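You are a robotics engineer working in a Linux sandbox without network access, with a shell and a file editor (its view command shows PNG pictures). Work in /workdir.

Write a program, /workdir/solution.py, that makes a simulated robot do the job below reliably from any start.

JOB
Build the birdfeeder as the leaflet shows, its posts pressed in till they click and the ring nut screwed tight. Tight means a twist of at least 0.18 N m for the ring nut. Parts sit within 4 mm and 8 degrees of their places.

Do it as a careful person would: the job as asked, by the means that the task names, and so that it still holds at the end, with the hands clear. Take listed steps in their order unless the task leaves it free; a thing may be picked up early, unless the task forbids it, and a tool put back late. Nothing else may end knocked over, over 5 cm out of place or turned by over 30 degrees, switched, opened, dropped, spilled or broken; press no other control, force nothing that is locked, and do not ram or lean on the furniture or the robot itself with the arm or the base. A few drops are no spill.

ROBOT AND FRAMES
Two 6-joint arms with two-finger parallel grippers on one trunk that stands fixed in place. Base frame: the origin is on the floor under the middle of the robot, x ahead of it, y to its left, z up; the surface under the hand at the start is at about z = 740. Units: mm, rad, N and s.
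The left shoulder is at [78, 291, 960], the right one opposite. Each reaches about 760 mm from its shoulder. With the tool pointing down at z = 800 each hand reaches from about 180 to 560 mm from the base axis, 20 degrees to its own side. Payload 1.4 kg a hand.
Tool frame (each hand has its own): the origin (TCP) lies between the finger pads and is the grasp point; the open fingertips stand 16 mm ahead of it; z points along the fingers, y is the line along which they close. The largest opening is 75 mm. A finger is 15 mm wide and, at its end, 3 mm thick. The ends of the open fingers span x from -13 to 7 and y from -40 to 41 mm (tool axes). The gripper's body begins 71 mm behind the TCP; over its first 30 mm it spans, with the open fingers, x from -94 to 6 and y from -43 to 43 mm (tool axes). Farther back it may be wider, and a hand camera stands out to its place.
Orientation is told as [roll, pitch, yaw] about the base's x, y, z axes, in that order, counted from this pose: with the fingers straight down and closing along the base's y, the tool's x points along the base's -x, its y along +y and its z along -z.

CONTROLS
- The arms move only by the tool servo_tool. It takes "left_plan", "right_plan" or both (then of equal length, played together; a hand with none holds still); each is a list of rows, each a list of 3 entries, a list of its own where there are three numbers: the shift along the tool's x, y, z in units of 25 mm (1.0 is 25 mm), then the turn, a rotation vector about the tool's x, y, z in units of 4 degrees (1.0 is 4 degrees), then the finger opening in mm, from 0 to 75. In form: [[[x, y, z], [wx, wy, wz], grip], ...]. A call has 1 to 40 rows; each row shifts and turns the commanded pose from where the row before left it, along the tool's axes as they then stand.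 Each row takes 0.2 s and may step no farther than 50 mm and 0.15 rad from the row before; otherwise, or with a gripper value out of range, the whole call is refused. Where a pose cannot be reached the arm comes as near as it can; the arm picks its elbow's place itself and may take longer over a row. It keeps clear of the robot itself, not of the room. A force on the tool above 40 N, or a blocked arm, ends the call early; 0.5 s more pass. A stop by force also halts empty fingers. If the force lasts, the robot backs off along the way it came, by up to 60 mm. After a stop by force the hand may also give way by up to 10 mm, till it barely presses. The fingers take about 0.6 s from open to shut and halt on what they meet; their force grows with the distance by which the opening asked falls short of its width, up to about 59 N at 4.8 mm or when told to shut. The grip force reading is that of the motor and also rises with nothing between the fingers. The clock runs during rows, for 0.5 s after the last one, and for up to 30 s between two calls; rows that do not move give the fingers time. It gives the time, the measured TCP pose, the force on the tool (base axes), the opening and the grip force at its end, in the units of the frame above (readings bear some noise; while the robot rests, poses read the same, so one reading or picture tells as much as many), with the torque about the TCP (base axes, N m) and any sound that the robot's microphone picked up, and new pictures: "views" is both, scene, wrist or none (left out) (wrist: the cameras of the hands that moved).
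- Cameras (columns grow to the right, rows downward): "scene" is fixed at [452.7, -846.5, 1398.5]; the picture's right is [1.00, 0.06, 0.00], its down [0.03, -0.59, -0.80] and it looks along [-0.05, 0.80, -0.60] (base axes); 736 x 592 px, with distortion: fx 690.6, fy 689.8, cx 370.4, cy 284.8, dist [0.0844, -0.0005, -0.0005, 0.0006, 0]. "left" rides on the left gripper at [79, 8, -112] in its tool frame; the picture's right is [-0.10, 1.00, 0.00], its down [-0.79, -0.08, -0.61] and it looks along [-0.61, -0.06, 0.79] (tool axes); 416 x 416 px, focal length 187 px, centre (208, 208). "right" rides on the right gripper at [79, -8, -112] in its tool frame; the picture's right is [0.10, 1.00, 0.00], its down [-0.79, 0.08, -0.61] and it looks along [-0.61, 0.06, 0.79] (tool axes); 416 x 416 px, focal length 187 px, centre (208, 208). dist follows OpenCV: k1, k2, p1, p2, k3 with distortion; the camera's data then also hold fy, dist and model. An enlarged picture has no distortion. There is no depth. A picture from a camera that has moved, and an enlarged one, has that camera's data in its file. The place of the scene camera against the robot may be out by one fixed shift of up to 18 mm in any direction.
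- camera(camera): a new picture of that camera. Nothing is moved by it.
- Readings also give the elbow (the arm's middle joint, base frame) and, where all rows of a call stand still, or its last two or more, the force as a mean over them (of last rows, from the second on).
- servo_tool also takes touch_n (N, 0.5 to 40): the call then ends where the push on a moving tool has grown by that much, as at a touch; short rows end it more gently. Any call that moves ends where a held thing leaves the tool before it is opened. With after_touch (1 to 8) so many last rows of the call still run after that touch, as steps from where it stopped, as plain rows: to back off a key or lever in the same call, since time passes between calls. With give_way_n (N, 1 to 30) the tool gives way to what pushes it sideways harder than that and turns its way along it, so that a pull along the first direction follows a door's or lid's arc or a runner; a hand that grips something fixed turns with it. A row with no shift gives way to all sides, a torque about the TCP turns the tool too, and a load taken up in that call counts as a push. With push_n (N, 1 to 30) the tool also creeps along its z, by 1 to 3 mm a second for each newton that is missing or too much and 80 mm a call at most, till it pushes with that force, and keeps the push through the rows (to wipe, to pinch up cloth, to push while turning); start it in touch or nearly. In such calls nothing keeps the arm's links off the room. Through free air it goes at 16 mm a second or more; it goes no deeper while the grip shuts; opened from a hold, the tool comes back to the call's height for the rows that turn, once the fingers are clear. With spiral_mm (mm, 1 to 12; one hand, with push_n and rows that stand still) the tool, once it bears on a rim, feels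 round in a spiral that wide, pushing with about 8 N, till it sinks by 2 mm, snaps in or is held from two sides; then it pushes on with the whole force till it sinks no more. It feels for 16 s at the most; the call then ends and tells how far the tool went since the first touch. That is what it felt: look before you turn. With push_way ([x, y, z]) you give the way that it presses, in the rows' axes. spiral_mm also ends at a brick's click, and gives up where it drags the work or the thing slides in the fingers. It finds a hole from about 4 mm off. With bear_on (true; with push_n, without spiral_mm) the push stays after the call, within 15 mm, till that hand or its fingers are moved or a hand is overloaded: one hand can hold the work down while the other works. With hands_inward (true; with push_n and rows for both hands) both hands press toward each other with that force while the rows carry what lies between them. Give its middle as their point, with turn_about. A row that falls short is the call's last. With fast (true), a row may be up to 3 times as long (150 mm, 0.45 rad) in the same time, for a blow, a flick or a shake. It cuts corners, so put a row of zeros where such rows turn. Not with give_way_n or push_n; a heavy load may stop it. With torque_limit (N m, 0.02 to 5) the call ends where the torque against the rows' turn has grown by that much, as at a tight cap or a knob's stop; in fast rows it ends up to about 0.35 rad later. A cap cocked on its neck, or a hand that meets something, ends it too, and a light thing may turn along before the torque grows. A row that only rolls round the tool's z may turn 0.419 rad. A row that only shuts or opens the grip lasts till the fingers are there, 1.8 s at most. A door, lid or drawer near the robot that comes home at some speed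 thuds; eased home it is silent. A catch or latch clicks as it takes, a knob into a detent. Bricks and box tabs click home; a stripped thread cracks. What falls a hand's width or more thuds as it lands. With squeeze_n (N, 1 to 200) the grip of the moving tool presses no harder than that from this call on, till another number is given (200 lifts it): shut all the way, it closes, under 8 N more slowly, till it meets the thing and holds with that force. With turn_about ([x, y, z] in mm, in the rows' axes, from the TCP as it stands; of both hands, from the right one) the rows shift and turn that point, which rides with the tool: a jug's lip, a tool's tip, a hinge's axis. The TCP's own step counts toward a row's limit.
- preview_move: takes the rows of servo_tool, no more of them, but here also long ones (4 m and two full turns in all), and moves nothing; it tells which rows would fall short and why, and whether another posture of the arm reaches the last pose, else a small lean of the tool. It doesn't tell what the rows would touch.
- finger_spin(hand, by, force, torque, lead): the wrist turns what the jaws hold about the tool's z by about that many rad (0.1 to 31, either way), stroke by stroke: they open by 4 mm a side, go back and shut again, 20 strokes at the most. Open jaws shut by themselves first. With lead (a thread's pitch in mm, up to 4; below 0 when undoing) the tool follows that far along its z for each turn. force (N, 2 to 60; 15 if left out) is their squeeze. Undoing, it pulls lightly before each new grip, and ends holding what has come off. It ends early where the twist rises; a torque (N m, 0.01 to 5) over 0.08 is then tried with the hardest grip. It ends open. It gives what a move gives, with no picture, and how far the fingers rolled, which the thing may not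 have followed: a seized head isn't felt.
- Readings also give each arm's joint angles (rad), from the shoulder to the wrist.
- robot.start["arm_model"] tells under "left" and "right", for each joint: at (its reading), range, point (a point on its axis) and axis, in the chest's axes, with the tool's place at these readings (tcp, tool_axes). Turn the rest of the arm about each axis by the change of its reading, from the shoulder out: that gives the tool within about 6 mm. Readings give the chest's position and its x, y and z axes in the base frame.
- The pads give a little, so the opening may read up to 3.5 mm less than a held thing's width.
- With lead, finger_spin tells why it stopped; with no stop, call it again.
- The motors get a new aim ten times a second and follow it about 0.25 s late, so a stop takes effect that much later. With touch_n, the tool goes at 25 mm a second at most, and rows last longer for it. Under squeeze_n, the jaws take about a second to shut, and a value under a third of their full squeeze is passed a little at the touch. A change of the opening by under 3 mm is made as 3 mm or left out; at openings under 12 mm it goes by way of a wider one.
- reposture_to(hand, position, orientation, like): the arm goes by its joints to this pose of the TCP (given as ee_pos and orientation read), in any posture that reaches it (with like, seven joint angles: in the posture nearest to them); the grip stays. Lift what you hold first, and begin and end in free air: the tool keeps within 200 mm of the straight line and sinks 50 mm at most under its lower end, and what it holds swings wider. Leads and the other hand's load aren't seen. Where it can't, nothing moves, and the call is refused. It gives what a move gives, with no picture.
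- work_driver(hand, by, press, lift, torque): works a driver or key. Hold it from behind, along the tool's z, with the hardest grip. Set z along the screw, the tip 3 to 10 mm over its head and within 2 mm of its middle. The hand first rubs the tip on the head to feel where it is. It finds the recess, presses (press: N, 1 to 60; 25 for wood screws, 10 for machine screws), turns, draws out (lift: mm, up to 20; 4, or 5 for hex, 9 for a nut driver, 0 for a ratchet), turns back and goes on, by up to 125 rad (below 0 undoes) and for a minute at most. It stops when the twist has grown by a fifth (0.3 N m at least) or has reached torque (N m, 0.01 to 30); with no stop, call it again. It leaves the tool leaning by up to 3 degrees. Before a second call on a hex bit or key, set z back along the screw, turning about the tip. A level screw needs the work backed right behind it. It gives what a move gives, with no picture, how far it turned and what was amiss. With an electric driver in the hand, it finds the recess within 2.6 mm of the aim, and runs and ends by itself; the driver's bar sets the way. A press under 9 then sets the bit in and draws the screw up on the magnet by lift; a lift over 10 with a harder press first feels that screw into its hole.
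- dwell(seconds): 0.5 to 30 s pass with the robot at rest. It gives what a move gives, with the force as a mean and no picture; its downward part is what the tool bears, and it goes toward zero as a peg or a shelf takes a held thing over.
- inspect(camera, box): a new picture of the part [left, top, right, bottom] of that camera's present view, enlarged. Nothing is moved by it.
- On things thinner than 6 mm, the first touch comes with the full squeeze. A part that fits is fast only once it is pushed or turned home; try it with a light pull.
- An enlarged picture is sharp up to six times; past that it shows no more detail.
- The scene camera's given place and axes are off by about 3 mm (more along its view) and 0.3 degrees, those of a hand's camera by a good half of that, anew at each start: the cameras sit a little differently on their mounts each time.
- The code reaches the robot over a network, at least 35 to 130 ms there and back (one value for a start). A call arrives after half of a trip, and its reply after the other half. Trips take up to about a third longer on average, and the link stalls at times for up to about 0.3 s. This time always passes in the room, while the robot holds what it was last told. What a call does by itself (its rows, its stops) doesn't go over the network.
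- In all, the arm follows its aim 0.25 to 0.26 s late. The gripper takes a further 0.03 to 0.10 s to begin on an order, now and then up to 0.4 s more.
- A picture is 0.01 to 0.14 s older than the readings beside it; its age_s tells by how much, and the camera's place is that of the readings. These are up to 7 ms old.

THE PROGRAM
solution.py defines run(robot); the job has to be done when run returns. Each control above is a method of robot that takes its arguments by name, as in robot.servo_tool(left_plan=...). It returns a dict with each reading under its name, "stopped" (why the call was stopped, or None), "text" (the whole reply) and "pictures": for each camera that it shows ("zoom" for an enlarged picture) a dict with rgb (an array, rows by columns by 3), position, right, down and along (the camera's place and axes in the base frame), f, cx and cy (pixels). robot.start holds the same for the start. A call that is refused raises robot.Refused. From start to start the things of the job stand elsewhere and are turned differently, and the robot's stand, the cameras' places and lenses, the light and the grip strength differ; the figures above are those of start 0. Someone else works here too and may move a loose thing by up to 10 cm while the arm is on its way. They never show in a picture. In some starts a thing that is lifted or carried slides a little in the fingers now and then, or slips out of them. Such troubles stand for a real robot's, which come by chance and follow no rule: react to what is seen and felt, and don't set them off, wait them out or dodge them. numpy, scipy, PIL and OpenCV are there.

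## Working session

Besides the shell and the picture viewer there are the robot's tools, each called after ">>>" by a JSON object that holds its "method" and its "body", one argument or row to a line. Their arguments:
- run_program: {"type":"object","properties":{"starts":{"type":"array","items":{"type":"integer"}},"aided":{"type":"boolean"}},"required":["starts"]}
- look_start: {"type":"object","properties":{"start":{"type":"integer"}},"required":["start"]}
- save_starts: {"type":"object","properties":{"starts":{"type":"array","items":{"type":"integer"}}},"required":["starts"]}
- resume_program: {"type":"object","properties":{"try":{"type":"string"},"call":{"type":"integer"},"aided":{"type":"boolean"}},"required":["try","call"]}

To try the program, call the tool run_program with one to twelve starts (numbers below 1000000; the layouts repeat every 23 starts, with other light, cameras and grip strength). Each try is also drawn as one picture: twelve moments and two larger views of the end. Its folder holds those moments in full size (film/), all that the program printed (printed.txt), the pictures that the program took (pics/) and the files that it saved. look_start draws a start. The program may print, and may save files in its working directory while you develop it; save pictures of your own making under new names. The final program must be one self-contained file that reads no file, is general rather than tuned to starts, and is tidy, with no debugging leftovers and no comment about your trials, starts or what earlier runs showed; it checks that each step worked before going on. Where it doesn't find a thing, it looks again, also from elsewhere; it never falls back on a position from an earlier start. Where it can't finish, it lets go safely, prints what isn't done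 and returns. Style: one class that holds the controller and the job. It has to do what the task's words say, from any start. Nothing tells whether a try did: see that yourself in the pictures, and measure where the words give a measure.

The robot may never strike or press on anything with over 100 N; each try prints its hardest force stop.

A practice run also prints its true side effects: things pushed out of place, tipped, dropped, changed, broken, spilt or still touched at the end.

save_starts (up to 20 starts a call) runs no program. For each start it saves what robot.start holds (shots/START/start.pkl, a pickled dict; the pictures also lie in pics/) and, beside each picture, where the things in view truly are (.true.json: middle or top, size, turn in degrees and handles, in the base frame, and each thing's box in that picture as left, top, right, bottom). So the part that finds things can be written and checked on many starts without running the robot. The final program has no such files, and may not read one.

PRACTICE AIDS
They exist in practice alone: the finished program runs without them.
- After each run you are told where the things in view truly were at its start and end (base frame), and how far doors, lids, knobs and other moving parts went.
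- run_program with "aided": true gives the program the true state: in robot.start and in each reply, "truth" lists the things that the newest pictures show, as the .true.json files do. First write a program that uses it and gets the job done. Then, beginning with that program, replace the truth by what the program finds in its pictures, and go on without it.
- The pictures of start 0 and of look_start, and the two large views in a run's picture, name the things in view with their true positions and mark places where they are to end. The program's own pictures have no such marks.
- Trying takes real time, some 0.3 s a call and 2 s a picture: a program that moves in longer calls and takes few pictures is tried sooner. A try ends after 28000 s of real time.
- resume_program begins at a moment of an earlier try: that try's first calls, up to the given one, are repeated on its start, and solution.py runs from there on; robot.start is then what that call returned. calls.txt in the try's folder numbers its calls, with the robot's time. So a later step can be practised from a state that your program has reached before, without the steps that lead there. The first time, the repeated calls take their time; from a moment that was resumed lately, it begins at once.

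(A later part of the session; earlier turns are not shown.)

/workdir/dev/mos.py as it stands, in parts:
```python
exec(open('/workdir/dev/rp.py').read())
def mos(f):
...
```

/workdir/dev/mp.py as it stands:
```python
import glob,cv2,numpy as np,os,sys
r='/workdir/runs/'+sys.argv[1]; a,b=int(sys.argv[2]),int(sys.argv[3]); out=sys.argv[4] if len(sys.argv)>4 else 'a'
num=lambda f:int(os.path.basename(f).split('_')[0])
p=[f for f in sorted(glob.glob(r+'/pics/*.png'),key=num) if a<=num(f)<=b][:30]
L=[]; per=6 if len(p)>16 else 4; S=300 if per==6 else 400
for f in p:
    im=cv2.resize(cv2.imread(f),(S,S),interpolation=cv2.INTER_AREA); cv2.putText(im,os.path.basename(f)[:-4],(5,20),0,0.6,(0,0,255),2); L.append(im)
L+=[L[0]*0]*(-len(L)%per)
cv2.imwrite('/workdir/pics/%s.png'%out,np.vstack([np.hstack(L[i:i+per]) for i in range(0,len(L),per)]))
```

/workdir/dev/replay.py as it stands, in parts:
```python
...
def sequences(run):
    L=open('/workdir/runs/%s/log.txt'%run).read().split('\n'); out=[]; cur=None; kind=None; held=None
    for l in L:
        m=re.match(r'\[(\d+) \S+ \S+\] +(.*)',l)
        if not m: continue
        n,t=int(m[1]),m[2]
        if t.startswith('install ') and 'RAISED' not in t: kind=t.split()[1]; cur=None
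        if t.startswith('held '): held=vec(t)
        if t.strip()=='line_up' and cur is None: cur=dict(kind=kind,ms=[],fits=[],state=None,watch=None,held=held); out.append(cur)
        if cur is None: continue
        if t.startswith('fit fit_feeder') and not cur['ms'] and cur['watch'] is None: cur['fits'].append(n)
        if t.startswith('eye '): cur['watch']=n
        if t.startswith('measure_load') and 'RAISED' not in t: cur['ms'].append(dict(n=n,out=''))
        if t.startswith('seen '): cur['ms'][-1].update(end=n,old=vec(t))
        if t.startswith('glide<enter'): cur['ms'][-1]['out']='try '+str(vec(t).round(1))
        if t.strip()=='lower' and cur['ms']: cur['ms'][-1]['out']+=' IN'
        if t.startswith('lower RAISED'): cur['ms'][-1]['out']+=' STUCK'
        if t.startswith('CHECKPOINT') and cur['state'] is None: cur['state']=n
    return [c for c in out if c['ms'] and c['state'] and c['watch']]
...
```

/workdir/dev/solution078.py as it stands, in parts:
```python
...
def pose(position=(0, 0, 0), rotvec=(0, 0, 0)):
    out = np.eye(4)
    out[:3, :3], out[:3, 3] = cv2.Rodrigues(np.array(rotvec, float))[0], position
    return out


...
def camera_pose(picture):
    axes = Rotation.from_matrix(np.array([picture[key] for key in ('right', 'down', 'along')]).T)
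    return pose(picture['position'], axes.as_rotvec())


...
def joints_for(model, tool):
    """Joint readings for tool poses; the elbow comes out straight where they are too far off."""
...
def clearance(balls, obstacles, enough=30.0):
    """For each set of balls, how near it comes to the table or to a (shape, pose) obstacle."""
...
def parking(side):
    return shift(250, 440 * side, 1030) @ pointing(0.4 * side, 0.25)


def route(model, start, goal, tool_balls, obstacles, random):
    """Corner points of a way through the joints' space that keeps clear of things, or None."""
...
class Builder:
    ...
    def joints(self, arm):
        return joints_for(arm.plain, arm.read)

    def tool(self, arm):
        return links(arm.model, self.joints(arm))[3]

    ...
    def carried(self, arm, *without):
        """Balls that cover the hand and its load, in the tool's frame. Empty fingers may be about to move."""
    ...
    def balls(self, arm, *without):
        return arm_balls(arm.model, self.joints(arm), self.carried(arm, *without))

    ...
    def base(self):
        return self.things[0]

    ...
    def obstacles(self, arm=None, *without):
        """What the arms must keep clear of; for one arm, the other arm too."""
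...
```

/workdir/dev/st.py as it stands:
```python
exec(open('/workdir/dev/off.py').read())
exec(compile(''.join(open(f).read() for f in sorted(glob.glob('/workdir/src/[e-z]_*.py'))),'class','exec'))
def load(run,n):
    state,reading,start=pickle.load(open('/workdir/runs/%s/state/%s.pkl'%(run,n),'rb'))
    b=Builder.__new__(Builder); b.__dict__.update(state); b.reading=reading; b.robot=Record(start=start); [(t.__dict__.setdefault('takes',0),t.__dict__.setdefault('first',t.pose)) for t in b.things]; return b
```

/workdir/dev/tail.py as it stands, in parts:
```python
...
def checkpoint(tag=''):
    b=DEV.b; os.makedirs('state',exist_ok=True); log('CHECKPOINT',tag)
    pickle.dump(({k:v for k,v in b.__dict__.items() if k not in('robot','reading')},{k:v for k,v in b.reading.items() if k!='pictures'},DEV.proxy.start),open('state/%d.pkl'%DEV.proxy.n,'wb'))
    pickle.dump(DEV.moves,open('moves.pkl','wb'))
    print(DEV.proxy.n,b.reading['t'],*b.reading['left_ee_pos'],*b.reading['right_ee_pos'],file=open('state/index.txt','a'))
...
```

```bash
cd /workdir && grep -n "^def " src/d_plan.py; sed -n '/^def route/,$p' src/d_plan.py; sed -n '/def approach/,/def line_up/p' src/f_job.py
```

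```text
10:def opening_for(width):
14:def pinch(point, headings, width, depth, cost=0.0, lean=0.0, skew=0.0, slope=0.0, upward=(-2, 2), rough=False,
25:def kind_of(pinches, turns, mouth, clear=0.0, drop=0.0, throat=4.0, play=0.4, berth=0.0):
73:def seats(kind):
82:def pad_poses(below, above):
95:def ways_to_take(kind, where, rough=False):
115:def clearance(balls, obstacles, enough=30.0):
129:def merit(model, tools, openings, obstacles, enough=7.0):
148:def headroom(kind, where, tools):
154:def pick_merits(model, ways, kind, where, obstacles):
165:def place_merits(model, grips, widths, goals, obstacles, kind=None):
186:def widest_stroke(model, foot, obstacles):
197:def parking(side):
201:def route(model, start, goal, tool_balls, obstacles, random):
def route(model, start, goal, tool_balls, obstacles, random):
    """Corner points of a way through the joints' space that keeps clear of things, or None."""
    def room(joints):
        return clearance(arm_balls(model, joints, tool_balls), obstacles, 16)

    ends = np.array([start, goal])
    at_ends = room(ends)

    def clear(joints):
        away = norm((joints[:, None] - ends) * LEVERS, axis=2)
        return room(joints) >= np.minimum((at_ends - np.maximum(0.35 * at_ends, 1) + 0.12 * away).min(1), 15)

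    def passable(a, b):
        return clear(np.linspace(a, b, int(norm((b - a) * LEVERS) / 9) + 2)).all()

    if passable(start, goal):
        return ends
    tools = links(model, ends)[3]
    nodes = [ends] + [joints_for(model, away) for step in (25, 60, 110, 170)
                      for away in (shift(z=step) @ tools, tools @ shift(z=-step))]
    nodes.append(joints_for(model, parking(model.side)))
    for count, spread in ((0, 0), (20, 60), (60, 100), (150, 150)):
        between = start + np.outer(random.uniform(-0.2, 1.2, count).clip(0, 1), goal - start) - (0, 0.25, 0.15, 0, 0, 0)
        nodes.append(between + random.normal(size=(count, 6)) * spread / np.maximum(LEVERS, 300))
        points = np.vstack(nodes)[2:].clip(LOW + 0.09, HIGH - 0.09)
        points = np.vstack([ends, points[clear(points)]])
        cost = norm((points[:, None] - points) * LEVERS, axis=2) + 20
        proven = set()
        for _ in range(250):
            before = dijkstra(cost, indices=1, return_predecessors=True)[1]
            way = [0]
            while way[-1] > 1 or way == [0]:
                way.append(before[way[-1]])
            if way[-1] < 0:
                break
            for edge in zip(way, way[1:]):
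                if edge not in proven and not passable(*points[list(edge)]):
                    cost[edge] = cost[edge[::-1]] = np.inf
                    cost[list(edge)] += 10
                    break
                proven.add(edge)
            else:
                return points[way]
    return None


    def approach(self, plan):
        """Brings the open fingers round the thing. Returns the pose that they were meant to reach."""
        arm, thing = plan.arm, plan.thing
        arm.opening = plan.opening
        planned = thing.pose @ plan.pick
        above = headroom(thing.kind, thing.pose, planned)
        self.travel(arm, shift(z=max(above + 15, HOVER)) @ planned)
        for attempt in range(5):
            self.measure(arm, thing)
            tool = thing.pose @ plan.pick
            if self.cramped(plan, tool) or thing.grip is None and norm(gap(planned, tool)[3:]) > 0.2:
                raise RuntimeError('the %s lies otherwise than it had seemed' % thing.kind)
            if attempt and norm((tool - self.tool(arm))[:2, 3]) < 1.5 + 0.5 * attempt:
                break
            if not attempt:
                self.reach(arm, shift(z=above + 9) @ tool, 12)
            self.step(arm, shift(z=above) @ tool, 12 if attempt else 0, 0.9)
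        if above > 16:
            self.step(arm, shift(z=8) @ tool)
        tips = carry(tool, [(7, 0, 16), (-6, 0, 16)])[:, 2].min()
        if tips < TABLE + 3:
            self.step(arm, shift(z=TABLE - 1 - tips) @ tool)
        for _ in range(3):
            if (self.tool(arm) - tool)[2, 3] > 1.2:
                self.step(arm, tool)
        return tool

    def grasp(self, plan):
        arm, thing = plan.arm, plan.thing
        tool = self.approach(plan)
        self.set_fingers(arm, 0, 12 if thing.kind == 'cup' else 200)
        self.play(arm, [arm.aim] * 2)
        if not self.holding(plan):
            thing.lost = thing.holder is None and thing.grip is None and not self.on_feeder(thing)
            raise RuntimeError('the %s was not gripped well' % thing.kind)
        thing.grip = plan.grip @ shift(*(inv(tool) @ self.tool(arm))[:3, 3] * (1, 0, 1))
        self.task, plan.source, thing.holder = plan, thing.holder, None
        arm.load, self.other(arm).load = thing, None
        thing.takes += 1

    def take(self, plan):
        arm = plan.arm
        self.park(self.other(arm))
        self.grasp(plan)
        above = shift(z=HOVER + KINDS[plan.thing.kind].clear * self.on_feeder(plan.thing)) @ self.tool(arm)
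        if self.glide(arm, shift(z=18) @ arm.aim, 6) or self.reach(arm, above) or not self.holding(plan):
            raise RuntimeError('the %s did not come up with the hand' % plan.thing.kind)

    def hand_over(self, plan):
        """Holds the load out, and takes it with the other hand."""
        giver, taker, thing = plan.arm, self.other(plan.arm), plan.thing
        self.park(taker)
        self.travel(giver, self.goal(plan, 0))
        thing.pose = self.load_pose(giver)
        onward = self.plan([thing], np.vstack(self.places(thing.kind)), thing.kind, arms=[taker])
        if not onward.thing:
            raise RuntimeError('the other hand cannot take the %s' % thing.kind)
        self.grasp(onward)
        self.set_fingers(giver, plan.width + 12)
        self.reach(giver, self.tool(giver) @ shift(z=-60), 10)

    def holding(self, plan):
        return max(plan.width - 4.5, 1) < self.width(plan.arm) < plan.width + 3

    def goal(self, plan, height):
        """The tool's pose with the load so high above its place."""
        return self.base.pose @ shift(z=height) @ plan.place @ plan.thing.grip

    def offset(self, plan):
        """Where the load's foot is, from its place, in the base's axes."""
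        return (inv(self.base.pose) @ self.load_pose(plan.arm) - plan.place)[:3, 3]

    def line_up(self, plan):
```

View /workdir/runs/078_start132/film.png

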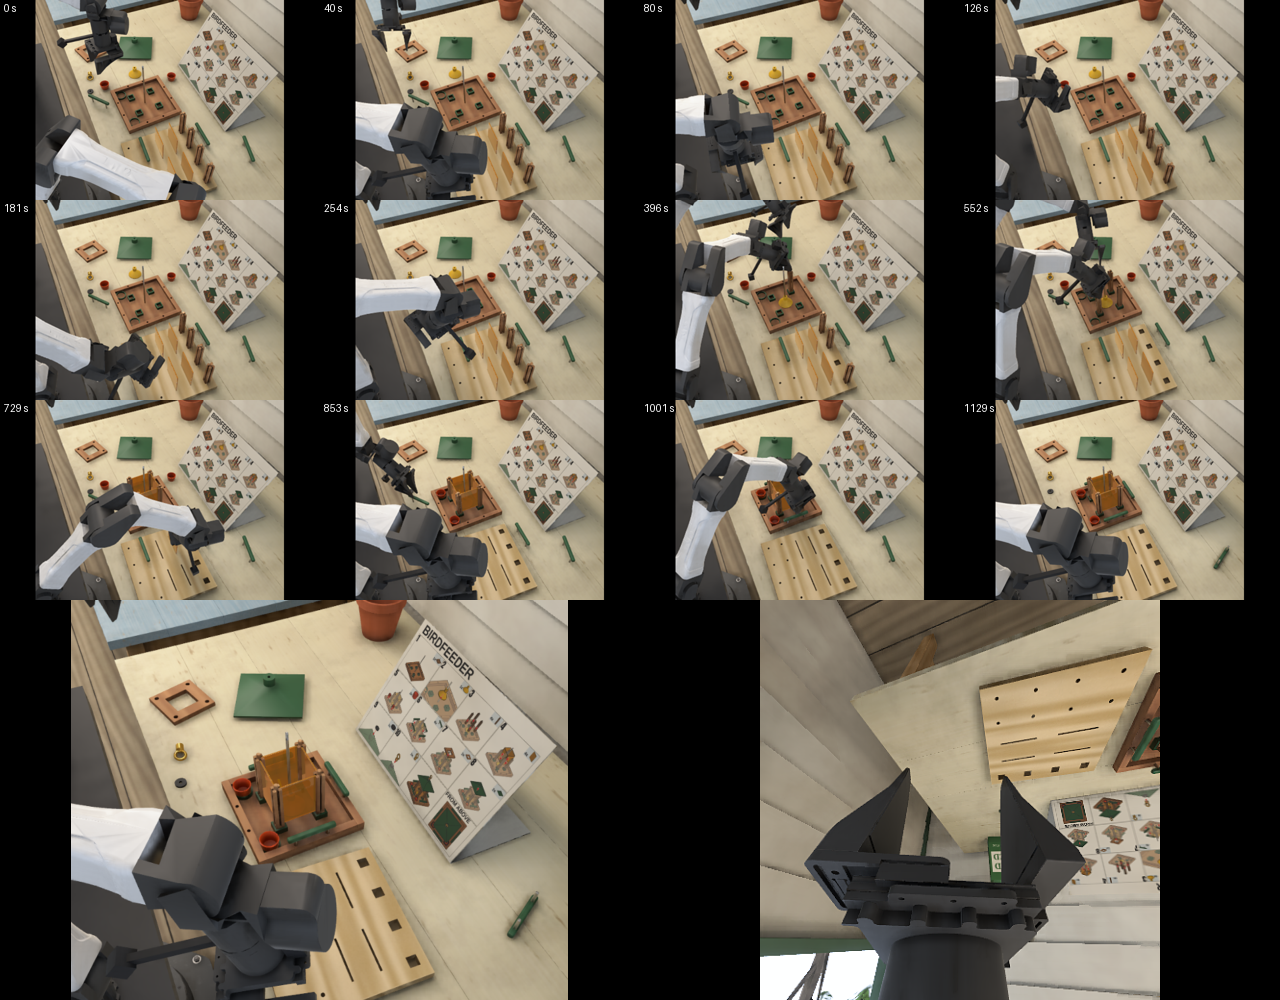

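View /workdir/runs/078_start136/film.png

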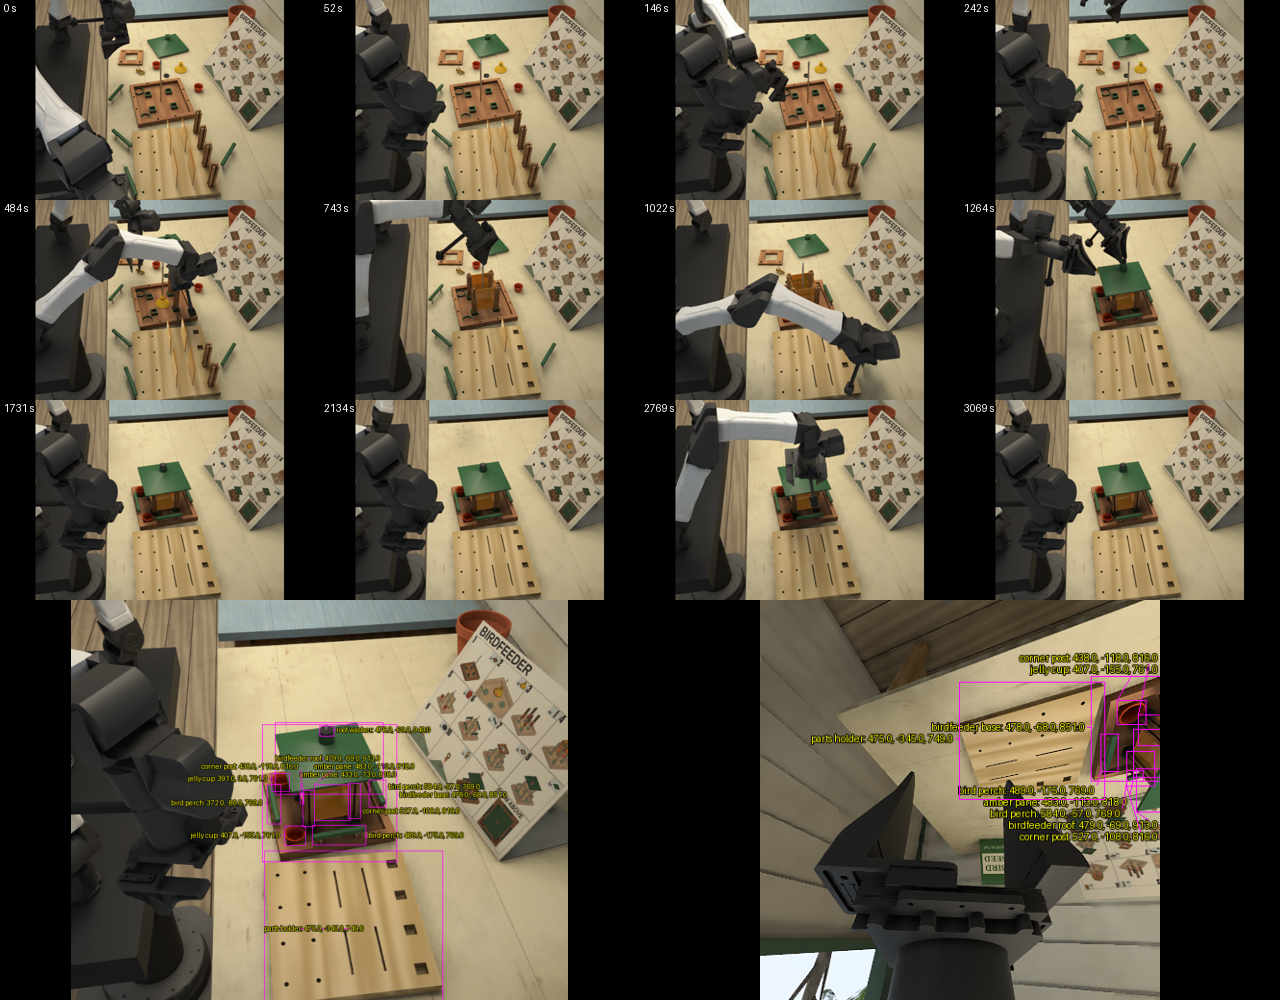

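```bash
cd /workdir && ls runs/078_start132/pics | sort -n | tail -2; grep -n "" runs/078_start132/calls.txt | awk '$2>1030 && $2<1085' | cut -d: -f2 | tr '\n' ';'; python3 - <<'E'
import glob,json,os
for r,lo,hi in (('132',1030,1100),):
  for f in sorted(glob.glob('/workdir/runs/078_start%s/pics/*.json'%r),key=lambda f:int(os.path.basename(f).split('_')[0]))[-45:]:
    d=json.load(open(f)); print(os.path.basename(f),[round(x) for x in d['position']],[round(x,2) for x in d['along']], end=' | ')
print(d.keys())
E
```

```text
832_zoom.json
832_zoom.png
715 1030.4 s inspect;716 1030.9 s inspect;717 1035.5 s servo_tool;718 1035.6 s inspect;719 1039.9 s servo_tool;720 1042.0 s servo_tool;721 1042.1 s camera;722 1044.8 s servo_tool;723 1044.9 s camera;724 1048.4 s servo_tool;725 1048.5 s camera;726 1049.1 s inspect;727 1049.6 s inspect;728 1054.2 s servo_tool;729 1054.3 s inspect;730 1058.6 s servo_tool;731 1060.4 s servo_tool;732 1060.5 s camera;733 1061.1 s inspect;734 1063.8 s servo_tool;735 1063.9 s camera;736 1067.0 s servo_tool;737 1067.1 s camera;738 1067.7 s inspect;739 1068.2 s inspect;740 1072.9 s servo_tool;741 1073.0 s inspect;742 1077.3 s servo_tool;743 1079.1 s servo_tool;744 1079.2 s camera;745 1079.6 s inspect;746 1082.3 s servo_tool;747 1082.4 s camera;748 1083.2 s inspect;740_zoom.json [136, 90, 935] [0.36, -0.93, -0.03] | 746_zoom.json [365, -115, 902] [0.87, 0.08, -0.48] | 750_zoom.json [621, -498, 843] [0.69, 0.72, 0.04] | 753_zoom.json [623, -498, 812] [0.68, 0.73, 0.04] | 755_zoom.json [622, -501, 814] [0.68, 0.74, 0.04] | 763_zoom.json [247, 64, 1017] [0.9, -0.34, -0.28] | 766_right.json [502, -517, 949] [0.76, 0.58, -0.28] | 767_zoom.json [502, -517, 949] [0.76, 0.58, -0.28] | 769_right.json [506, -442, 988] [0.62, 0.73, -0.28] | 770_zoom.json [506, -442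, 988] [0.62, 0.73, -0.28] | 771_zoom.json [506, -442, 988] [0.62, 0.73, -0.28] | 773_zoom.json [244, 65, 1018] [0.9, -0.34, -0.28] | 776_right.json [462, -542, 990] [0.76, 0.58, -0.29] | 778_right.json [457, -537, 952] [0.96, 0.08, -0.27] | 780_right.json [507, -443, 989] [0.62, 0.73, -0.28] | 781_zoom.json [507, -443, 989] [0.62, 0.73, -0.28] | 782_zoom.json [507, -443, 989] [0.62, 0.73, -0.28] | 785_zoom.json [245, 64, 1016] [0.9, -0.34, -0.28] | 788_right.json [500, -516, 951] [0.76, 0.58, -0.28] | 789_zoom.json [500, -516, 951] [0.76, 0.58, -0.28] | 791_right.json [458, -537, 950] [0.96, 0.08, -0.28] | 793_right.json [507, -443, 989] [0.62, 0.73, -0.29] | 794_zoom.json [507, -443, 989] [0.62, 0.73, -0.29] | 795_zoom.json [507, -443, 989] [0.62, 0.73, -0.29] | 797_zoom.json [246, 64, 1015] [0.9, -0.34, -0.28] | 800_right.json [500, -517, 948] [0.76, 0.58, -0.28] | 801_zoom.json [500, -517, 948] [0.76, 0.58, -0.28] | 803_right.json [458, -537, 950] [0.96, 0.08, -0.28] | 804_zoom.json [458, -537, 950] [0.96, 0.08, -0.28] | 806_right.json [507, -441, 990] [0.62, 0.73, -0.29] | 807_zoom.json [507, -441, 990] [0.62, 0.73, -0.29] | 809_zoom.json [245, 66, 1016] [0.89, -0.35, -0.29] | 812_right.json [501, -516, 952] [0.77, 0.58, -0.28] | 813_zoom.json [501, -516, 952] [0.77, 0.58, -0.28] | 815_right.json [458, -538, 949] [0.96, 0.08, -0.28] | 817_right.json [508, -442, 991] [0.62, 0.73, -0.28] | 818_zoom.json [507, -442, 990] [0.62, 0.73, -0.28] | 819_zoom.json [507, -442, 990] [0.62, 0.73, -0.28] | 822_zoom.json [245, 64, 1017] [0.9, -0.34, -0.28] | 825_right.json [501, -517, 950] [0.77, 0.58, -0.28] | 826_zoom.json [501, -517, 950] [0.77, 0.58, -0.28] | 828_right.json [459, -538, 950] [0.96, 0.08, -0.28] | 830_right.json [508, -442, 991] [0.62, 0.73, -0.28] | 831_zoom.json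 [508, -442, 991] [0.62, 0.73, -0.28] | 832_zoom.json [508, -442, 991] [0.62, 0.73, -0.28] | dict_keys(['position', 'right', 'down', 'along', 'f', 'cx', 'cy', 'age_s'])
```

```bash
cd /workdir && python3 dev/mp.py 078_start132 746 771; awk '$2>940 && $2<1015' runs/078_start132/calls.txt | tr '\n' ';'; sed -n 1,200p src/d_plan.py
```

```text
649 940.1 s inspect;650 940.4 s inspect;651 941.8 s servo_tool;652 943.0 s servo_tool;653 944.4 s servo_tool;654 945.4 s servo_tool;655 946.9 s servo_tool;656 947.0 s inspect;657 950.9 s servo_tool;658 960.7 s servo_tool;659 962.5 s servo_tool;660 962.7 s inspect;661 963.7 s servo_tool;662 964.6 s servo_tool;663 964.7 s inspect;664 966.2 s servo_tool;665 966.3 s inspect;666 967.2 s servo_tool;667 968.1 s servo_tool;668 969.1 s servo_tool;669 970.1 s servo_tool;670 971.5 s servo_tool;671 972.5 s servo_tool;672 976.6 s servo_tool;673 976.7 s inspect;674 981.5 s servo_tool;675 981.6 s inspect;676 981.9 s inspect;677 983.6 s inspect;678 986.1 s servo_tool;679 986.2 s inspect;680 986.8 s inspect;681 987.7 s servo_tool;682 987.8 s inspect;683 988.0 s inspect;684 989.6 s servo_tool;685 989.7 s inspect;686 989.9 s inspect;687 991.0 s servo_tool;688 992.1 s servo_tool;689 993.5 s servo_tool;690 994.6 s servo_tool;691 996.0 s servo_tool;692 996.1 s inspect;693 1000.9 s servo_tool;694 1004.4 s servo_tool;695 1004.5 s inspect;696 1005.6 s servo_tool;697 1006.5 s servo_tool;698 1006.6 s inspect;699 1008.0 s servo_tool;700 1008.1 s inspect;701 1009.3 s servo_tool;702 1010.1 s servo_tool;703 1011.3 s servo_tool;704 1012.4 s servo_tool;705 1013.4 s servo_tool;# ---------------------------------------------------------------- planning

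HOVER, FARTHEST, RIM_OPENING, STROKE_OPENING, TWIST = 50, 595, 38.0, 50.0, 0.36
PAD = np.array(list(product(np.linspace(-6, 7, 14), np.linspace(-6, 16, 23))))
LINE_OF_SIGHT = np.linspace((68, 0, -95, 4), (20, 0, -22, 14), 7)
ROUND = radians(np.arange(0, 360, 15))
TILTS = radians([-35, -25, -12, 0, 12, 24, 35, 45, 55, 65, 78, 90])


def opening_for(width):
    return np.clip(width + 12.0, 25, 75)


def pinch(point, headings, width, depth, cost=0.0, lean=0.0, skew=0.0, slope=0.0, upward=(-2, 2), rough=False,
          upright=False):
    """Ways to close the fingers on a point of a part, along lines with these headings and this slope.
    Fingers that come with a lean or a skew turn the part square to themselves. upward bounds the rise of the
    tool's x in the part's frame. A rough pinch is only good for laying the part elsewhere, an upright one
    only for a part that stands."""
    return [Record(point=np.array(point, float), across=unit(np.array([cos(a), sin(a), slope])), width=width,
                   opening=opening_for(width + 36 * abs(skew) + 22 * abs(lean)), askew=about(2, skew) @ about(0, lean),
                   depth=depth, cost=cost, upward=upward, rough=rough, upright=upright) for a in headings]


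def kind_of(pinches, turns, mouth, clear=0.0, drop=0.0, throat=4.0, play=0.4, berth=0.0):
    """How a part is held, and the turns that leave it alike. Heights above its seat: where it meets
    its guide, where it is clear of the feeder, and from where it may slide home by itself. play is how many
    degrees it may roll between the pads, and berth the least opening with which the fingers rise clear of it."""
    return Record(pinches=sum(pinches, []), turns=about(2, np.array(turns)), mouth=mouth,
                  clear=max(clear, mouth), drop=drop, inside=mouth - throat, play=play, berth=berth)


QUARTERS, HALVES, ACROSS = ROUND[::6], ROUND[::12], ROUND[6::12]
SEAT = Record(cone=FLOOR, post=FLOOR, pane=FLOOR + 15, cup=FLOOR, perch=FLOOR, frame=FLOOR + POST_SHOULDER,
              roof=FLOOR + POST_SHOULDER + 6, washer=206.5, nut=217.2)
WASHER_TOP = SEAT.washer + 5
ROD_END = shape_of(lathe(0, 0, SEAT.washer, ROD_TOP - 0.8, 2.72, 2.72, 30))
CROWN = joined(shape_of(lathe(0, 0, SEAT.washer, ROD_TOP, 2.72, 2.72, 14), circle(0, 0, ROD_TOP, 2.2, 8)),
               (SHAPES['roof'], shift(z=SEAT.roof)))
CAPPED_CROWN = joined(CROWN, (SHAPES['washer'], shift(z=SEAT.washer)))
KINDS = {
    'cone': kind_of([pinch((0, 0, 34.5), ROUND, 18, 7), pinch((0, 0, 1.5), ROUND, 60, 6, 4, rough=True)],
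                    ROUND, ROD_TOP - SEAT.cone, drop=130),
    'post': kind_of([pinch((0, 0, 112), QUARTERS, 18, 13), pinch((0, 0, 131.3), ROUND, 10, 4.6, 3, upright=True)]
                    + [pinch((0, 0, z), QUARTERS, 18, 6, abs(z - 50) / 20 - 8, rough=True) for z in range(10, 75, 12)],
                    QUARTERS, SOCKET_TOP - SEAT.post),
    'pane': kind_of([pinch((x, 0, 96), ACROSS, 3, 12, abs(x) / 20) for x in (-28, -14, 0, 14, 28)]
                    + [pinch((x, 0, z), ACROSS, 3, 12, 3) for x in (-28, 28) for z in (66, 81)], HALVES,
                    FLOOR + POST_TOP - SEAT.pane, drop=70, throat=14.5),
    'cup': kind_of([pinch((0, 0, 25), ROUND, 39, 9), pinch((0, 0, 25), ROUND, 39, 6, 2)],
                   ROUND, RING_TOP - SEAT.cup, RIM - SEAT.cup, throat=4.5, play=1.5),
    'perch': kind_of([pinch((x, 0, 36), ACROSS, 12, 8, abs(x) / 20 + 12 * abs(sin(2 * lean)), lean)
                      for x in (-40, -20, 0, 20, 40) for lean in radians([0, 14, -14, 28, -28])]
                     + [pinch((x, 0, 36), ACROSS, 12, 8, 16, lean, skew)
                        for x in (-25, 0, 25) for lean in radians([0, 20, -20]) for skew in radians([30, -30])]
                     + [pinch((15 * i, 0, 36), [0], 12, 5.2, slope=1e3 * j) for i, j in CORNERS],
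                     HALVES, RIM - SEAT.perch),
    'frame': kind_of([pinch((44.5 * cos(a) - x * sin(a), 44.5 * sin(a) + x * cos(a), 6), HALVES + a, 29, 5,
                            abs(x) / 10) for a in QUARTERS for x in (-14, 0, 14)],
                     QUARTERS, POST_TOP - POST_SHOULDER, ROD_TOP - SEAT.frame),
    'roof': kind_of([pinch((0, 0, 56.5), ROUND, 29, 9)], QUARTERS, ROD_TOP - SEAT.roof, throat=12, play=3),
    'washer': kind_of([pinch((0, 0, 2.5), ROUND, 26, 2.5)], ROUND, ROD_TOP - SEAT.washer),
    'nut': kind_of([pinch((0, 0, 7), ROUND, 17.7, 6.5, upward=(0.5, 2)), pinch((0, 0, EYE + 3), ACROSS, 6.2, 9),
                    pinch((0, 0, 2.5), ROUND, 17.7, 5.5, 1, upward=(-2, -0.5), rough=True),
                    pinch((0, 0, 21.5), [0], 43, 6, 6, slope=1e3, rough=True),
                    pinch((0, 0, 21.5), [0], 43, 6, 6, slope=-1e3, rough=True)]
                   + [pinch((0, 0, EYE), HALVES, 28.8, 6, 6 + 8 * abs(slope), slope=slope, rough=True)
                      for slope in (-0.75, -0.55, -0.3, 0, 0.3, 0.55, 0.75)],
                   ROUND, ROD_TOP - SEAT.nut, throat=3, play=1.5, berth=STROKE_OPENING),
}


def seats(kind):
    """Where the parts of a kind belong, in the base's frame."""
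    places = {'post': [about(2, a) @ shift(45, 45) for a in QUARTERS],
              'pane': [about(2, a) @ shift(0, 45) for a in QUARTERS],
              'perch': [about(2, a) @ shift(0, 107) for a in QUARTERS],
              'cup': [shift(79 * k, -79) for k in SIGNS]}.get(kind, [np.eye(4)])
    return [place @ shift(z=getattr(SEAT, kind)) for place in places]


def pad_poses(below, above):
    """Tool poses, one for each tilt, whose pads reach so far below the origin and lie evenly about it."""
    frames = about(1, pi - TILTS)
    ahead, up = (frames[:, k, (0, 2)] @ PAD.T for k in (0, 2))
    lowest = up.min(1)
    touching = up <= lowest[:, None] + below + above
    return shift(-(ahead * touching).sum(1) / touching.sum(1), 0, -lowest - below) @ frames


RIM_GRIPS = np.vstack([about(2, side) @ shift(x, 107, RIM - 4) @ about(2, turn) @ pad_poses(5, 4)[2:9]
                       for side in QUARTERS for x in (-78, 0, 78) for turn in HALVES])


def ways_to_take(kind, where, rough=False):
    """Tool poses for taking a part that lies at where, with the fingertips kept above what it lies on,
    and the grips that come of them; both in the part's frame. The hand leans to the faces of a post or a pane."""
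    rows, floor = [], underside(kind, where)
    for way in KINDS[kind].pinches:
        point, across = carry(where, way.point), where[:3, :3] @ way.across
        sloping = abs(across[2]) > (0.2 if way.rough else 0.135)
        allowed = way.rough <= rough and (not way.upright or where[2, 2] > 0.99)
        if allowed and (not sloping or kind in RACK_PLACES and abs(across[2]) < 0.75):
            tools = (about(0, np.arcsin(across[2] * sloping))
                     @ pad_poses(min(way.depth, point[2] - floor - 0.8), way.depth))
            square_on = inv(where) @ shift(*point) @ about(2, np.arctan2(-across[0], across[1]))
            rows += [(pick, grip, way.width, way.opening, way.cost + abs(tilt - 0.15) * 2)
                     for pick, grip, tilt in zip(square_on @ way.askew @ tools, square_on @ tools, TILTS)
                     if way.upward[0] < grip[2, 0] < way.upward[1]]
    picks, grips, widths, openings, costs = (np.array([row[k] for row in rows], float) for k in range(5))
    return Record(picks=picks.reshape(-1, 4, 4), grips=grips.reshape(-1, 4, 4), widths=widths, openings=openings,
                  costs=costs)


def clearance(balls, obstacles, enough=30.0):
    """For each set of balls, how near it comes to the table or to a (shape, pose) obstacle."""
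    points, radii = balls[..., :3].reshape(-1, 3), balls[..., 3].ravel()
    room = np.minimum(points[:, 2] - radii - TABLE + np.where(radii < 5, 10, 0), enough)
    for shape, where in obstacles:
        reach = np.abs(where[:3, :3]) @ (shape.high - shape.low) / 2 + enough
        near = np.arange(len(points))
        for axis, middle in zip((1, 0, 2), carry(where, shape.middle)[[1, 0, 2]]):
            near = near[np.abs(points[near, axis] - middle) < reach[axis] + radii[near]]
        if len(near):
            room[near] = np.minimum(room[near], distance(shape, carry(inv(where), points[near])) - radii[near])
    return room.reshape(balls.shape[:-1]).min(-1)


def merit(model, tools, openings, obstacles, enough=7.0):
    """How well the arm can stand at tool poses: up to enough, and -inf where it can't."""
    rows = np.c_[tools.reshape(-1, 16), np.broadcast_to(openings, tools.shape[:-2]).ravel()]
    joints = joints_for(model, tools.reshape(-1, 4, 4))
    spare, out = leeway(joints), np.full(len(rows), -np.inf)
    usable = np.flatnonzero(spare > 0.09)
    _, first, same = np.unique(np.round(rows[usable] @ np.sqrt(np.arange(2, 19)), 5),
                               return_index=True, return_inverse=True)
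    first = usable[first]
    for opening in np.unique(rows[first, 16]):
        chosen = first[rows[first, 16] == opening]
        for part in np.array_split(chosen, len(chosen) // 300 + 1):
            out[part] = clearance(arm_balls(model, joints[part], hand_balls(model.side, opening)), obstacles, enough)
    out[usable] = out[first][same]
    stretch = np.maximum(norm(rows[:, (3, 7)] - model.root[:2, 3], axis=1) - 400, 0)
    strain = 16 * np.maximum(0.3 - spare, 0) + 15 * np.maximum(0.8 - joints[:, 2], 0) + 0.012 * stretch
    return np.where(out > 1, out - strain, -np.inf).reshape(tools.shape[:-2])


def headroom(kind, where, tools):
    """How far tool poses must be raised for the fingertips to be clear above the part."""
    tips = carry(tools, [(7, 0, 16), (-6, 0, 16)])[..., 2].min(-1)
    return carry(where, np.vstack(hulls(SHAPES[kind])))[:, 2].max() + 7 - tips


def pick_merits(model, ways, kind, where, obstacles):
    """How well the arm can take a part that lies at where, and lift it, in each of the ways."""
    tools, openings = shift(z=4 * raised(kind, where)) @ where @ ways.picks, ways.openings
    value = merit(model, tools, openings, obstacles + [(SHAPES[kind], where)], 4) + 3
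    for heights in np.linspace(0, np.maximum(headroom(kind, where, tools) + 15, HOVER), 4):
        good = np.isfinite(value)
        value[good] = np.minimum(value[good], merit(model, (shift(z=heights) @ tools)[good], openings[good], obstacles))
    eyes = (shift(z=HOVER) @ tools @ shift(79, 0, -112))[:, :3, 3]
    return value - ways.costs - 6 * hidden(CHEST, carry(where, SHAPES[kind].middle), eyes, 8)


def place_merits(model, grips, widths, goals, obstacles, kind=None):
    """For each grip and goal, the merit of coming down to it, and the height to let go at.
    The goals are the seats of a kind of part, or else places on the table."""
    hover, drop, berth = (KINDS[kind].clear + 20, KINDS[kind].drop, KINDS[kind].berth) if kind else (HOVER, 0, 0)
    tools = goals[None] @ grips[:, None]
    openings = np.broadcast_to(np.maximum(widths[:, None] + 7.0, berth), tools.shape[:2])
    value = np.full(tools.shape[:2], np.inf)
    best, release = -value, np.zeros_like(value)
    for height in np.linspace(hover, 0, int(hover // 14) + 2):
        good = value > -np.inf
        value[good] = np.minimum(value[good], merit(model, shift(z=height) @ tools[good], openings[good], obstacles))
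        if height <= drop:
            better = value - height / 10 > best
            best[better], release[better] = value[better] - height / 10, height
    if kind and np.isfinite(best).any():
        good = np.isfinite(best)
        sight = placed_balls(shift(z=KINDS[kind].mouth) @ tools[good], LINE_OF_SIGHT)
        best[good] += np.clip(clearance(sight, obstacles, 0), -12, 0) / 2
    return best, release


def widest_stroke(model, foot, obstacles):
    """The worth of the best clockwise stroke round the ring of the nut on the rod, and its tool poses from
    the nut's foot. The camera should stay above the nut."""
    tools = yaws(360, 5)[::-1, None] @ shift(z=EYE) @ pad_poses(8, 8)
    value = np.minimum(*(merit(model, shift(*foot + (0, 0, z)) @ tools, STROKE_OPENING, obstacles) for z in (0, 8)))
    value = np.minimum.accumulate([np.roll(value, -k, 0) for k in range(31)]) + np.arange(31)[:, None, None]
    value -= 20 * np.maximum(TILTS - radians(55), 0)
    length, first, tilt = np.unravel_index(value.argmax(), value.shape)
    return value.max(), np.roll(tools[:, tilt], -first, 0)[:length + 1]


def parking(side):
    return shift(250, 440 * side, 1030) @ pointing(0.4 * side, 0.25)
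```

View /workdir/pics/a.png

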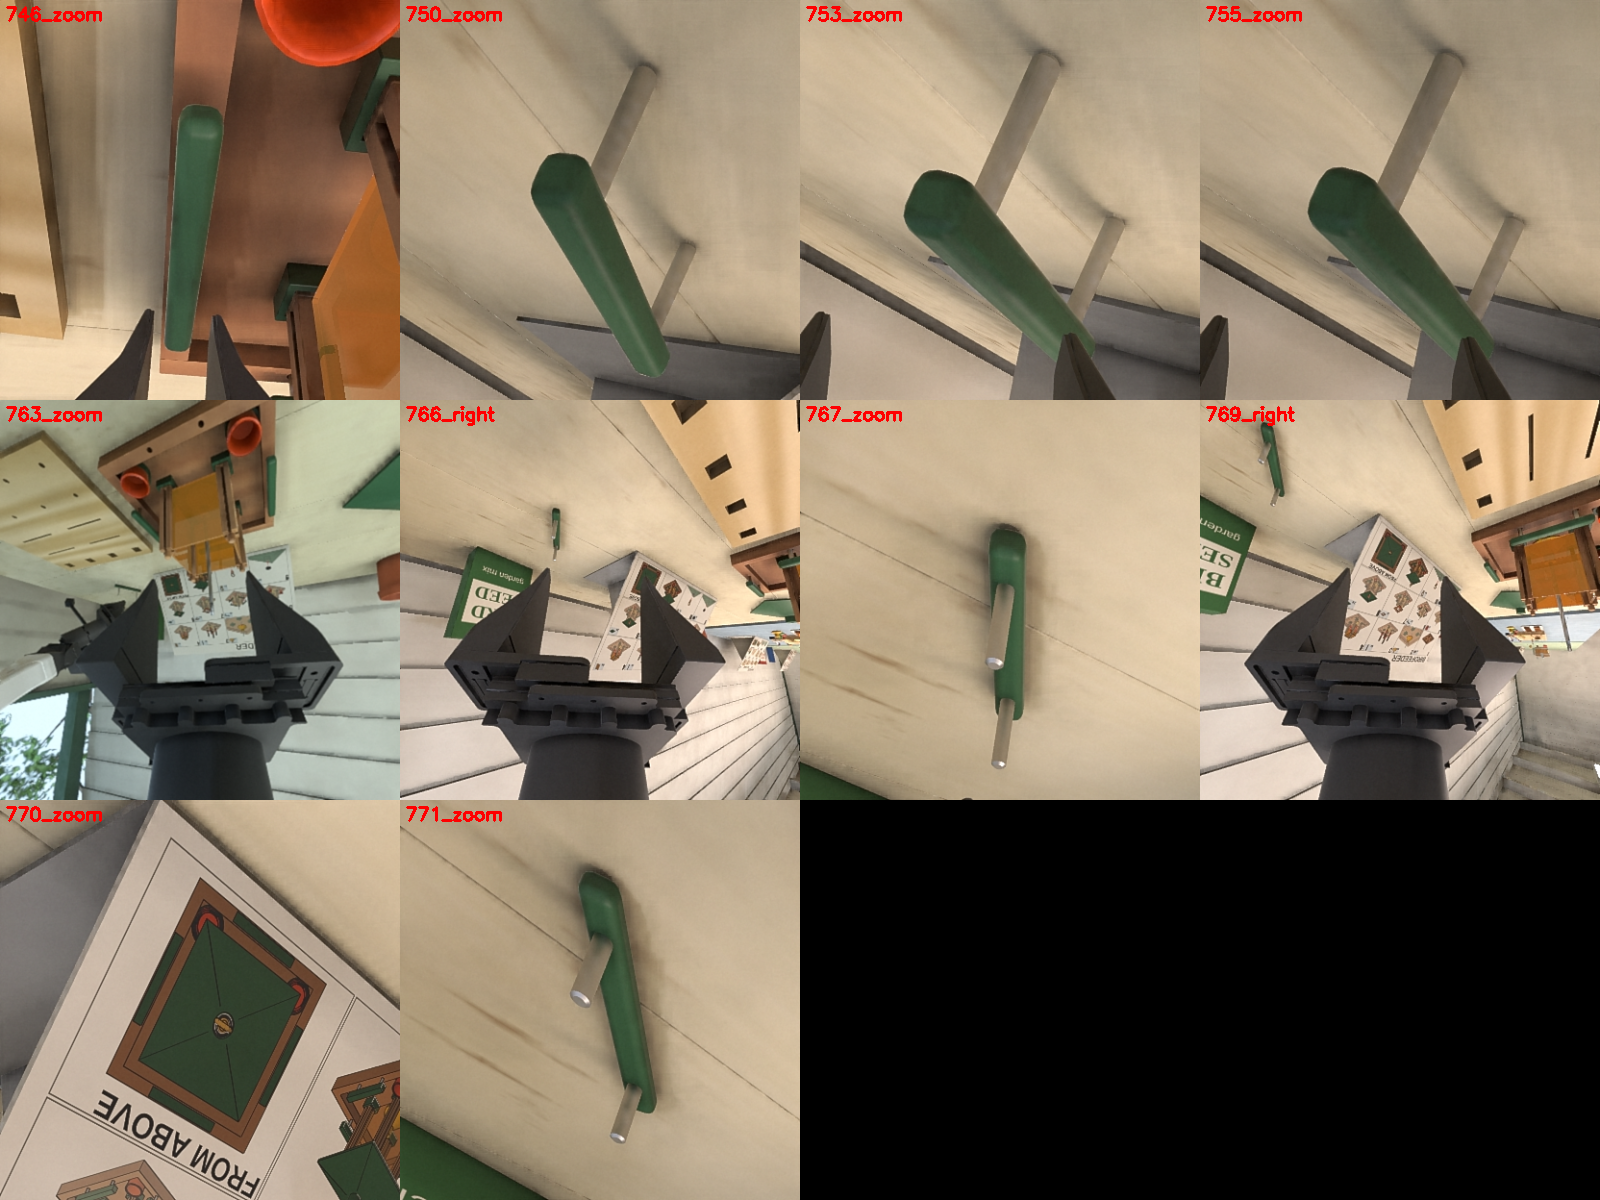

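```bash
cd /workdir && grep CHECKPOINT runs/069_start97/log.txt | tr '\n' ' '; ls runs/078_start143/pics | sort -n | tail -24 | grep json | tr '\n' ' '; cat > /tmp/h1.py <<'E'
exec(open('/workdir/dev/rp.py').read())
import time
run='069_start97'
ns=[int(l[1:].split()[0]) for l in open('/workdir/runs/%s/log.txt'%run) if 'CHECKPOINT' in l and 'cup' in l]
b=load(run,ns[-1])
print([(t.kind,t.holder is b.base) for t in b.things if t.kind in('cup','perch')], b.base.pose[:3,3])
D='/workdir/runs/078_start143/pics/'
fs=sorted(glob.glob(D+'*.json'),key=lambda f:int(f.split('/')[-1].split('_')[0]))[-10:]
for f in fs:
    d=json.load(open(f)); print(f.split('/')[-1],np.round(d['position']),np.round(d['along'],2))
L,R=b.arms
def put(arm,f): arm.read=arm.aim=camera_pose(json.load(open(f)))@inv(arm.told_mount)
put(R,fs[-7])
for f in (fs[-9],fs[-8],fs[-6],fs[-1],None):
    if f: put(L,f)
    else: L.read=parking(1)
    for w in (46,):
        b.reading['right_width']=w; R.opening=w; b.reading['left_width']=L.opening=75
        t=time.time()
        r=route(R.model,b.joints(R),joints_for(R.model,parking(-1)),b.carried(R),b.obstacles(R),b.random)
        print(f and f[-14:],b.tool(L)[:3,3].round(),b.tool(R)[:3,3].round(),b.joints(R).round(2),r is not None and len(r),clearance(b.balls(R)[None],b.obstacles(R)),clearance(b.balls(R)[None],b.obstacles()),time.time()-t)
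E
python3 /tmp/h1.py
```

```text
[126 243s 257w] CHECKPOINT survey [147 271s 290w] CHECKPOINT lined cone [161 292s 313w] CHECKPOINT placed cone [182 324s 358w] CHECKPOINT lined post [193 336s 375w] CHECKPOINT placed post [215 372s 427w] CHECKPOINT lined post [232 391s 455w] CHECKPOINT placed post [254 425s 508w] CHECKPOINT lined post [269 441s 531w] CHECKPOINT placed post [291 474s 578w] CHECKPOINT lined post [305 488s 600w] CHECKPOINT placed post [326 522s 641w] CHECKPOINT lined pane [347 547s 678w] CHECKPOINT placed pane [368 580s 721w] CHECKPOINT lined pane [380 596s 745w] CHECKPOINT placed pane [401 626s 789w] CHECKPOINT lined pane [410 639s 806w] CHECKPOINT placed pane [431 668s 847w] CHECKPOINT lined pane [443 685s 876w] CHECKPOINT placed pane [463 720s 918w] CHECKPOINT lined cup [471 726s 927w] CHECKPOINT placed cup [491 762s 980w] CHECKPOINT lined cup [499 768s 988w] CHECKPOINT placed cup [522 815s 1055w] CHECKPOINT lined perch [540 829s 1076w] CHECKPOINT placed perch [561 859s 1127w] CHECKPOINT lined perch [571 872s 1148w] CHECKPOINT placed perch [592 902s 1191w] CHECKPOINT lined perch [601 910s 1203w] CHECKPOINT placed perch [622 940s 1242w] CHECKPOINT lined perch [631 949s 1256w] CHECKPOINT placed perch [653 980s 1289w] CHECKPOINT lined frame [662 990s 1300w] CHECKPOINT placed frame [683 1019s 1329w] CHECKPOINT lined roof [700 1044s 1393w] CHECKPOINT placed roof [721 1071s 1427w] CHECKPOINT lined washer [736 1088s 1451w] CHECKPOINT placed washer [755 1114s 1473w] CHECKPOINT placed nut [777 1145s 1507w] CHECKPOINT lined nut [802 1164s 1555w] CHECKPOINT placed nut [948 1489s 2312w] CHECKPOINT end 541_zoom.json 543_zoom.json 544_zoom.json 546_zoom.json 547_zoom.json 552_zoom.json 555_zoom.json 557_zoom.json 559_zoom.json 561_zoom.json 563_zoom.json 566_zoom.json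 [('cup', True), ('perch', False), ('cup', True), ('perch', False), ('perch', False), ('perch', False)] [430.71  66.15 740.83]
544_zoom.json [506. 333. 926.] [-0.07 -0.97 -0.25]
546_zoom.json [201. 159. 822.] [ 0.98 -0.12 -0.12]
547_zoom.json [506. 333. 926.] [-0.07 -0.97 -0.25]
552_zoom.json [203. 158. 844.] [ 0.99 -0.12 -0.12]
555_zoom.json [ 447.  301. 1013.] [-0.1  -0.95 -0.28]
557_zoom.json [ 445.  301. 1015.] [-0.11 -0.95 -0.28]
559_zoom.json [ 445.  301. 1015.] [-0.11 -0.95 -0.28]
561_zoom.json [ 445.  302. 1015.] [-0.11 -0.95 -0.28]
563_zoom.json [ 444.  302. 1016.] [-0.11 -0.95 -0.29]
566_zoom.json [ 444.  302. 1016.] [-0.11 -0.95 -0.29]
/546_zoom.json [336. 148. 794.] [338. 138. 813.] [1.17 0.93 1.18 0.78 2.34 1.28] 3 [-73.29] [3.57] 6.4981772899627686
/547_zoom.json [496. 206. 884.] [338. 138. 813.] [1.17 0.93 1.18 0.78 2.34 1.28] False [3.57] [3.57] 4.441824436187744
/555_zoom.json [432. 177. 966.] [338. 138. 813.] [1.17 0.93 1.18 0.78 2.34 1.28] False [3.57] [3.57] 5.052001476287842
/566_zoom.json [428. 178. 969.] [338. 138. 813.] [1.17 0.93 1.18 0.78 2.34 1.28] False [3.57] [3.57] 4.815931797027588
None [ 248.  440. 1029.] [338. 138. 813.] [1.17 0.93 1.18 0.78 2.34 1.28] 3 [3.57] [3.57] 0.36420655250549316
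```

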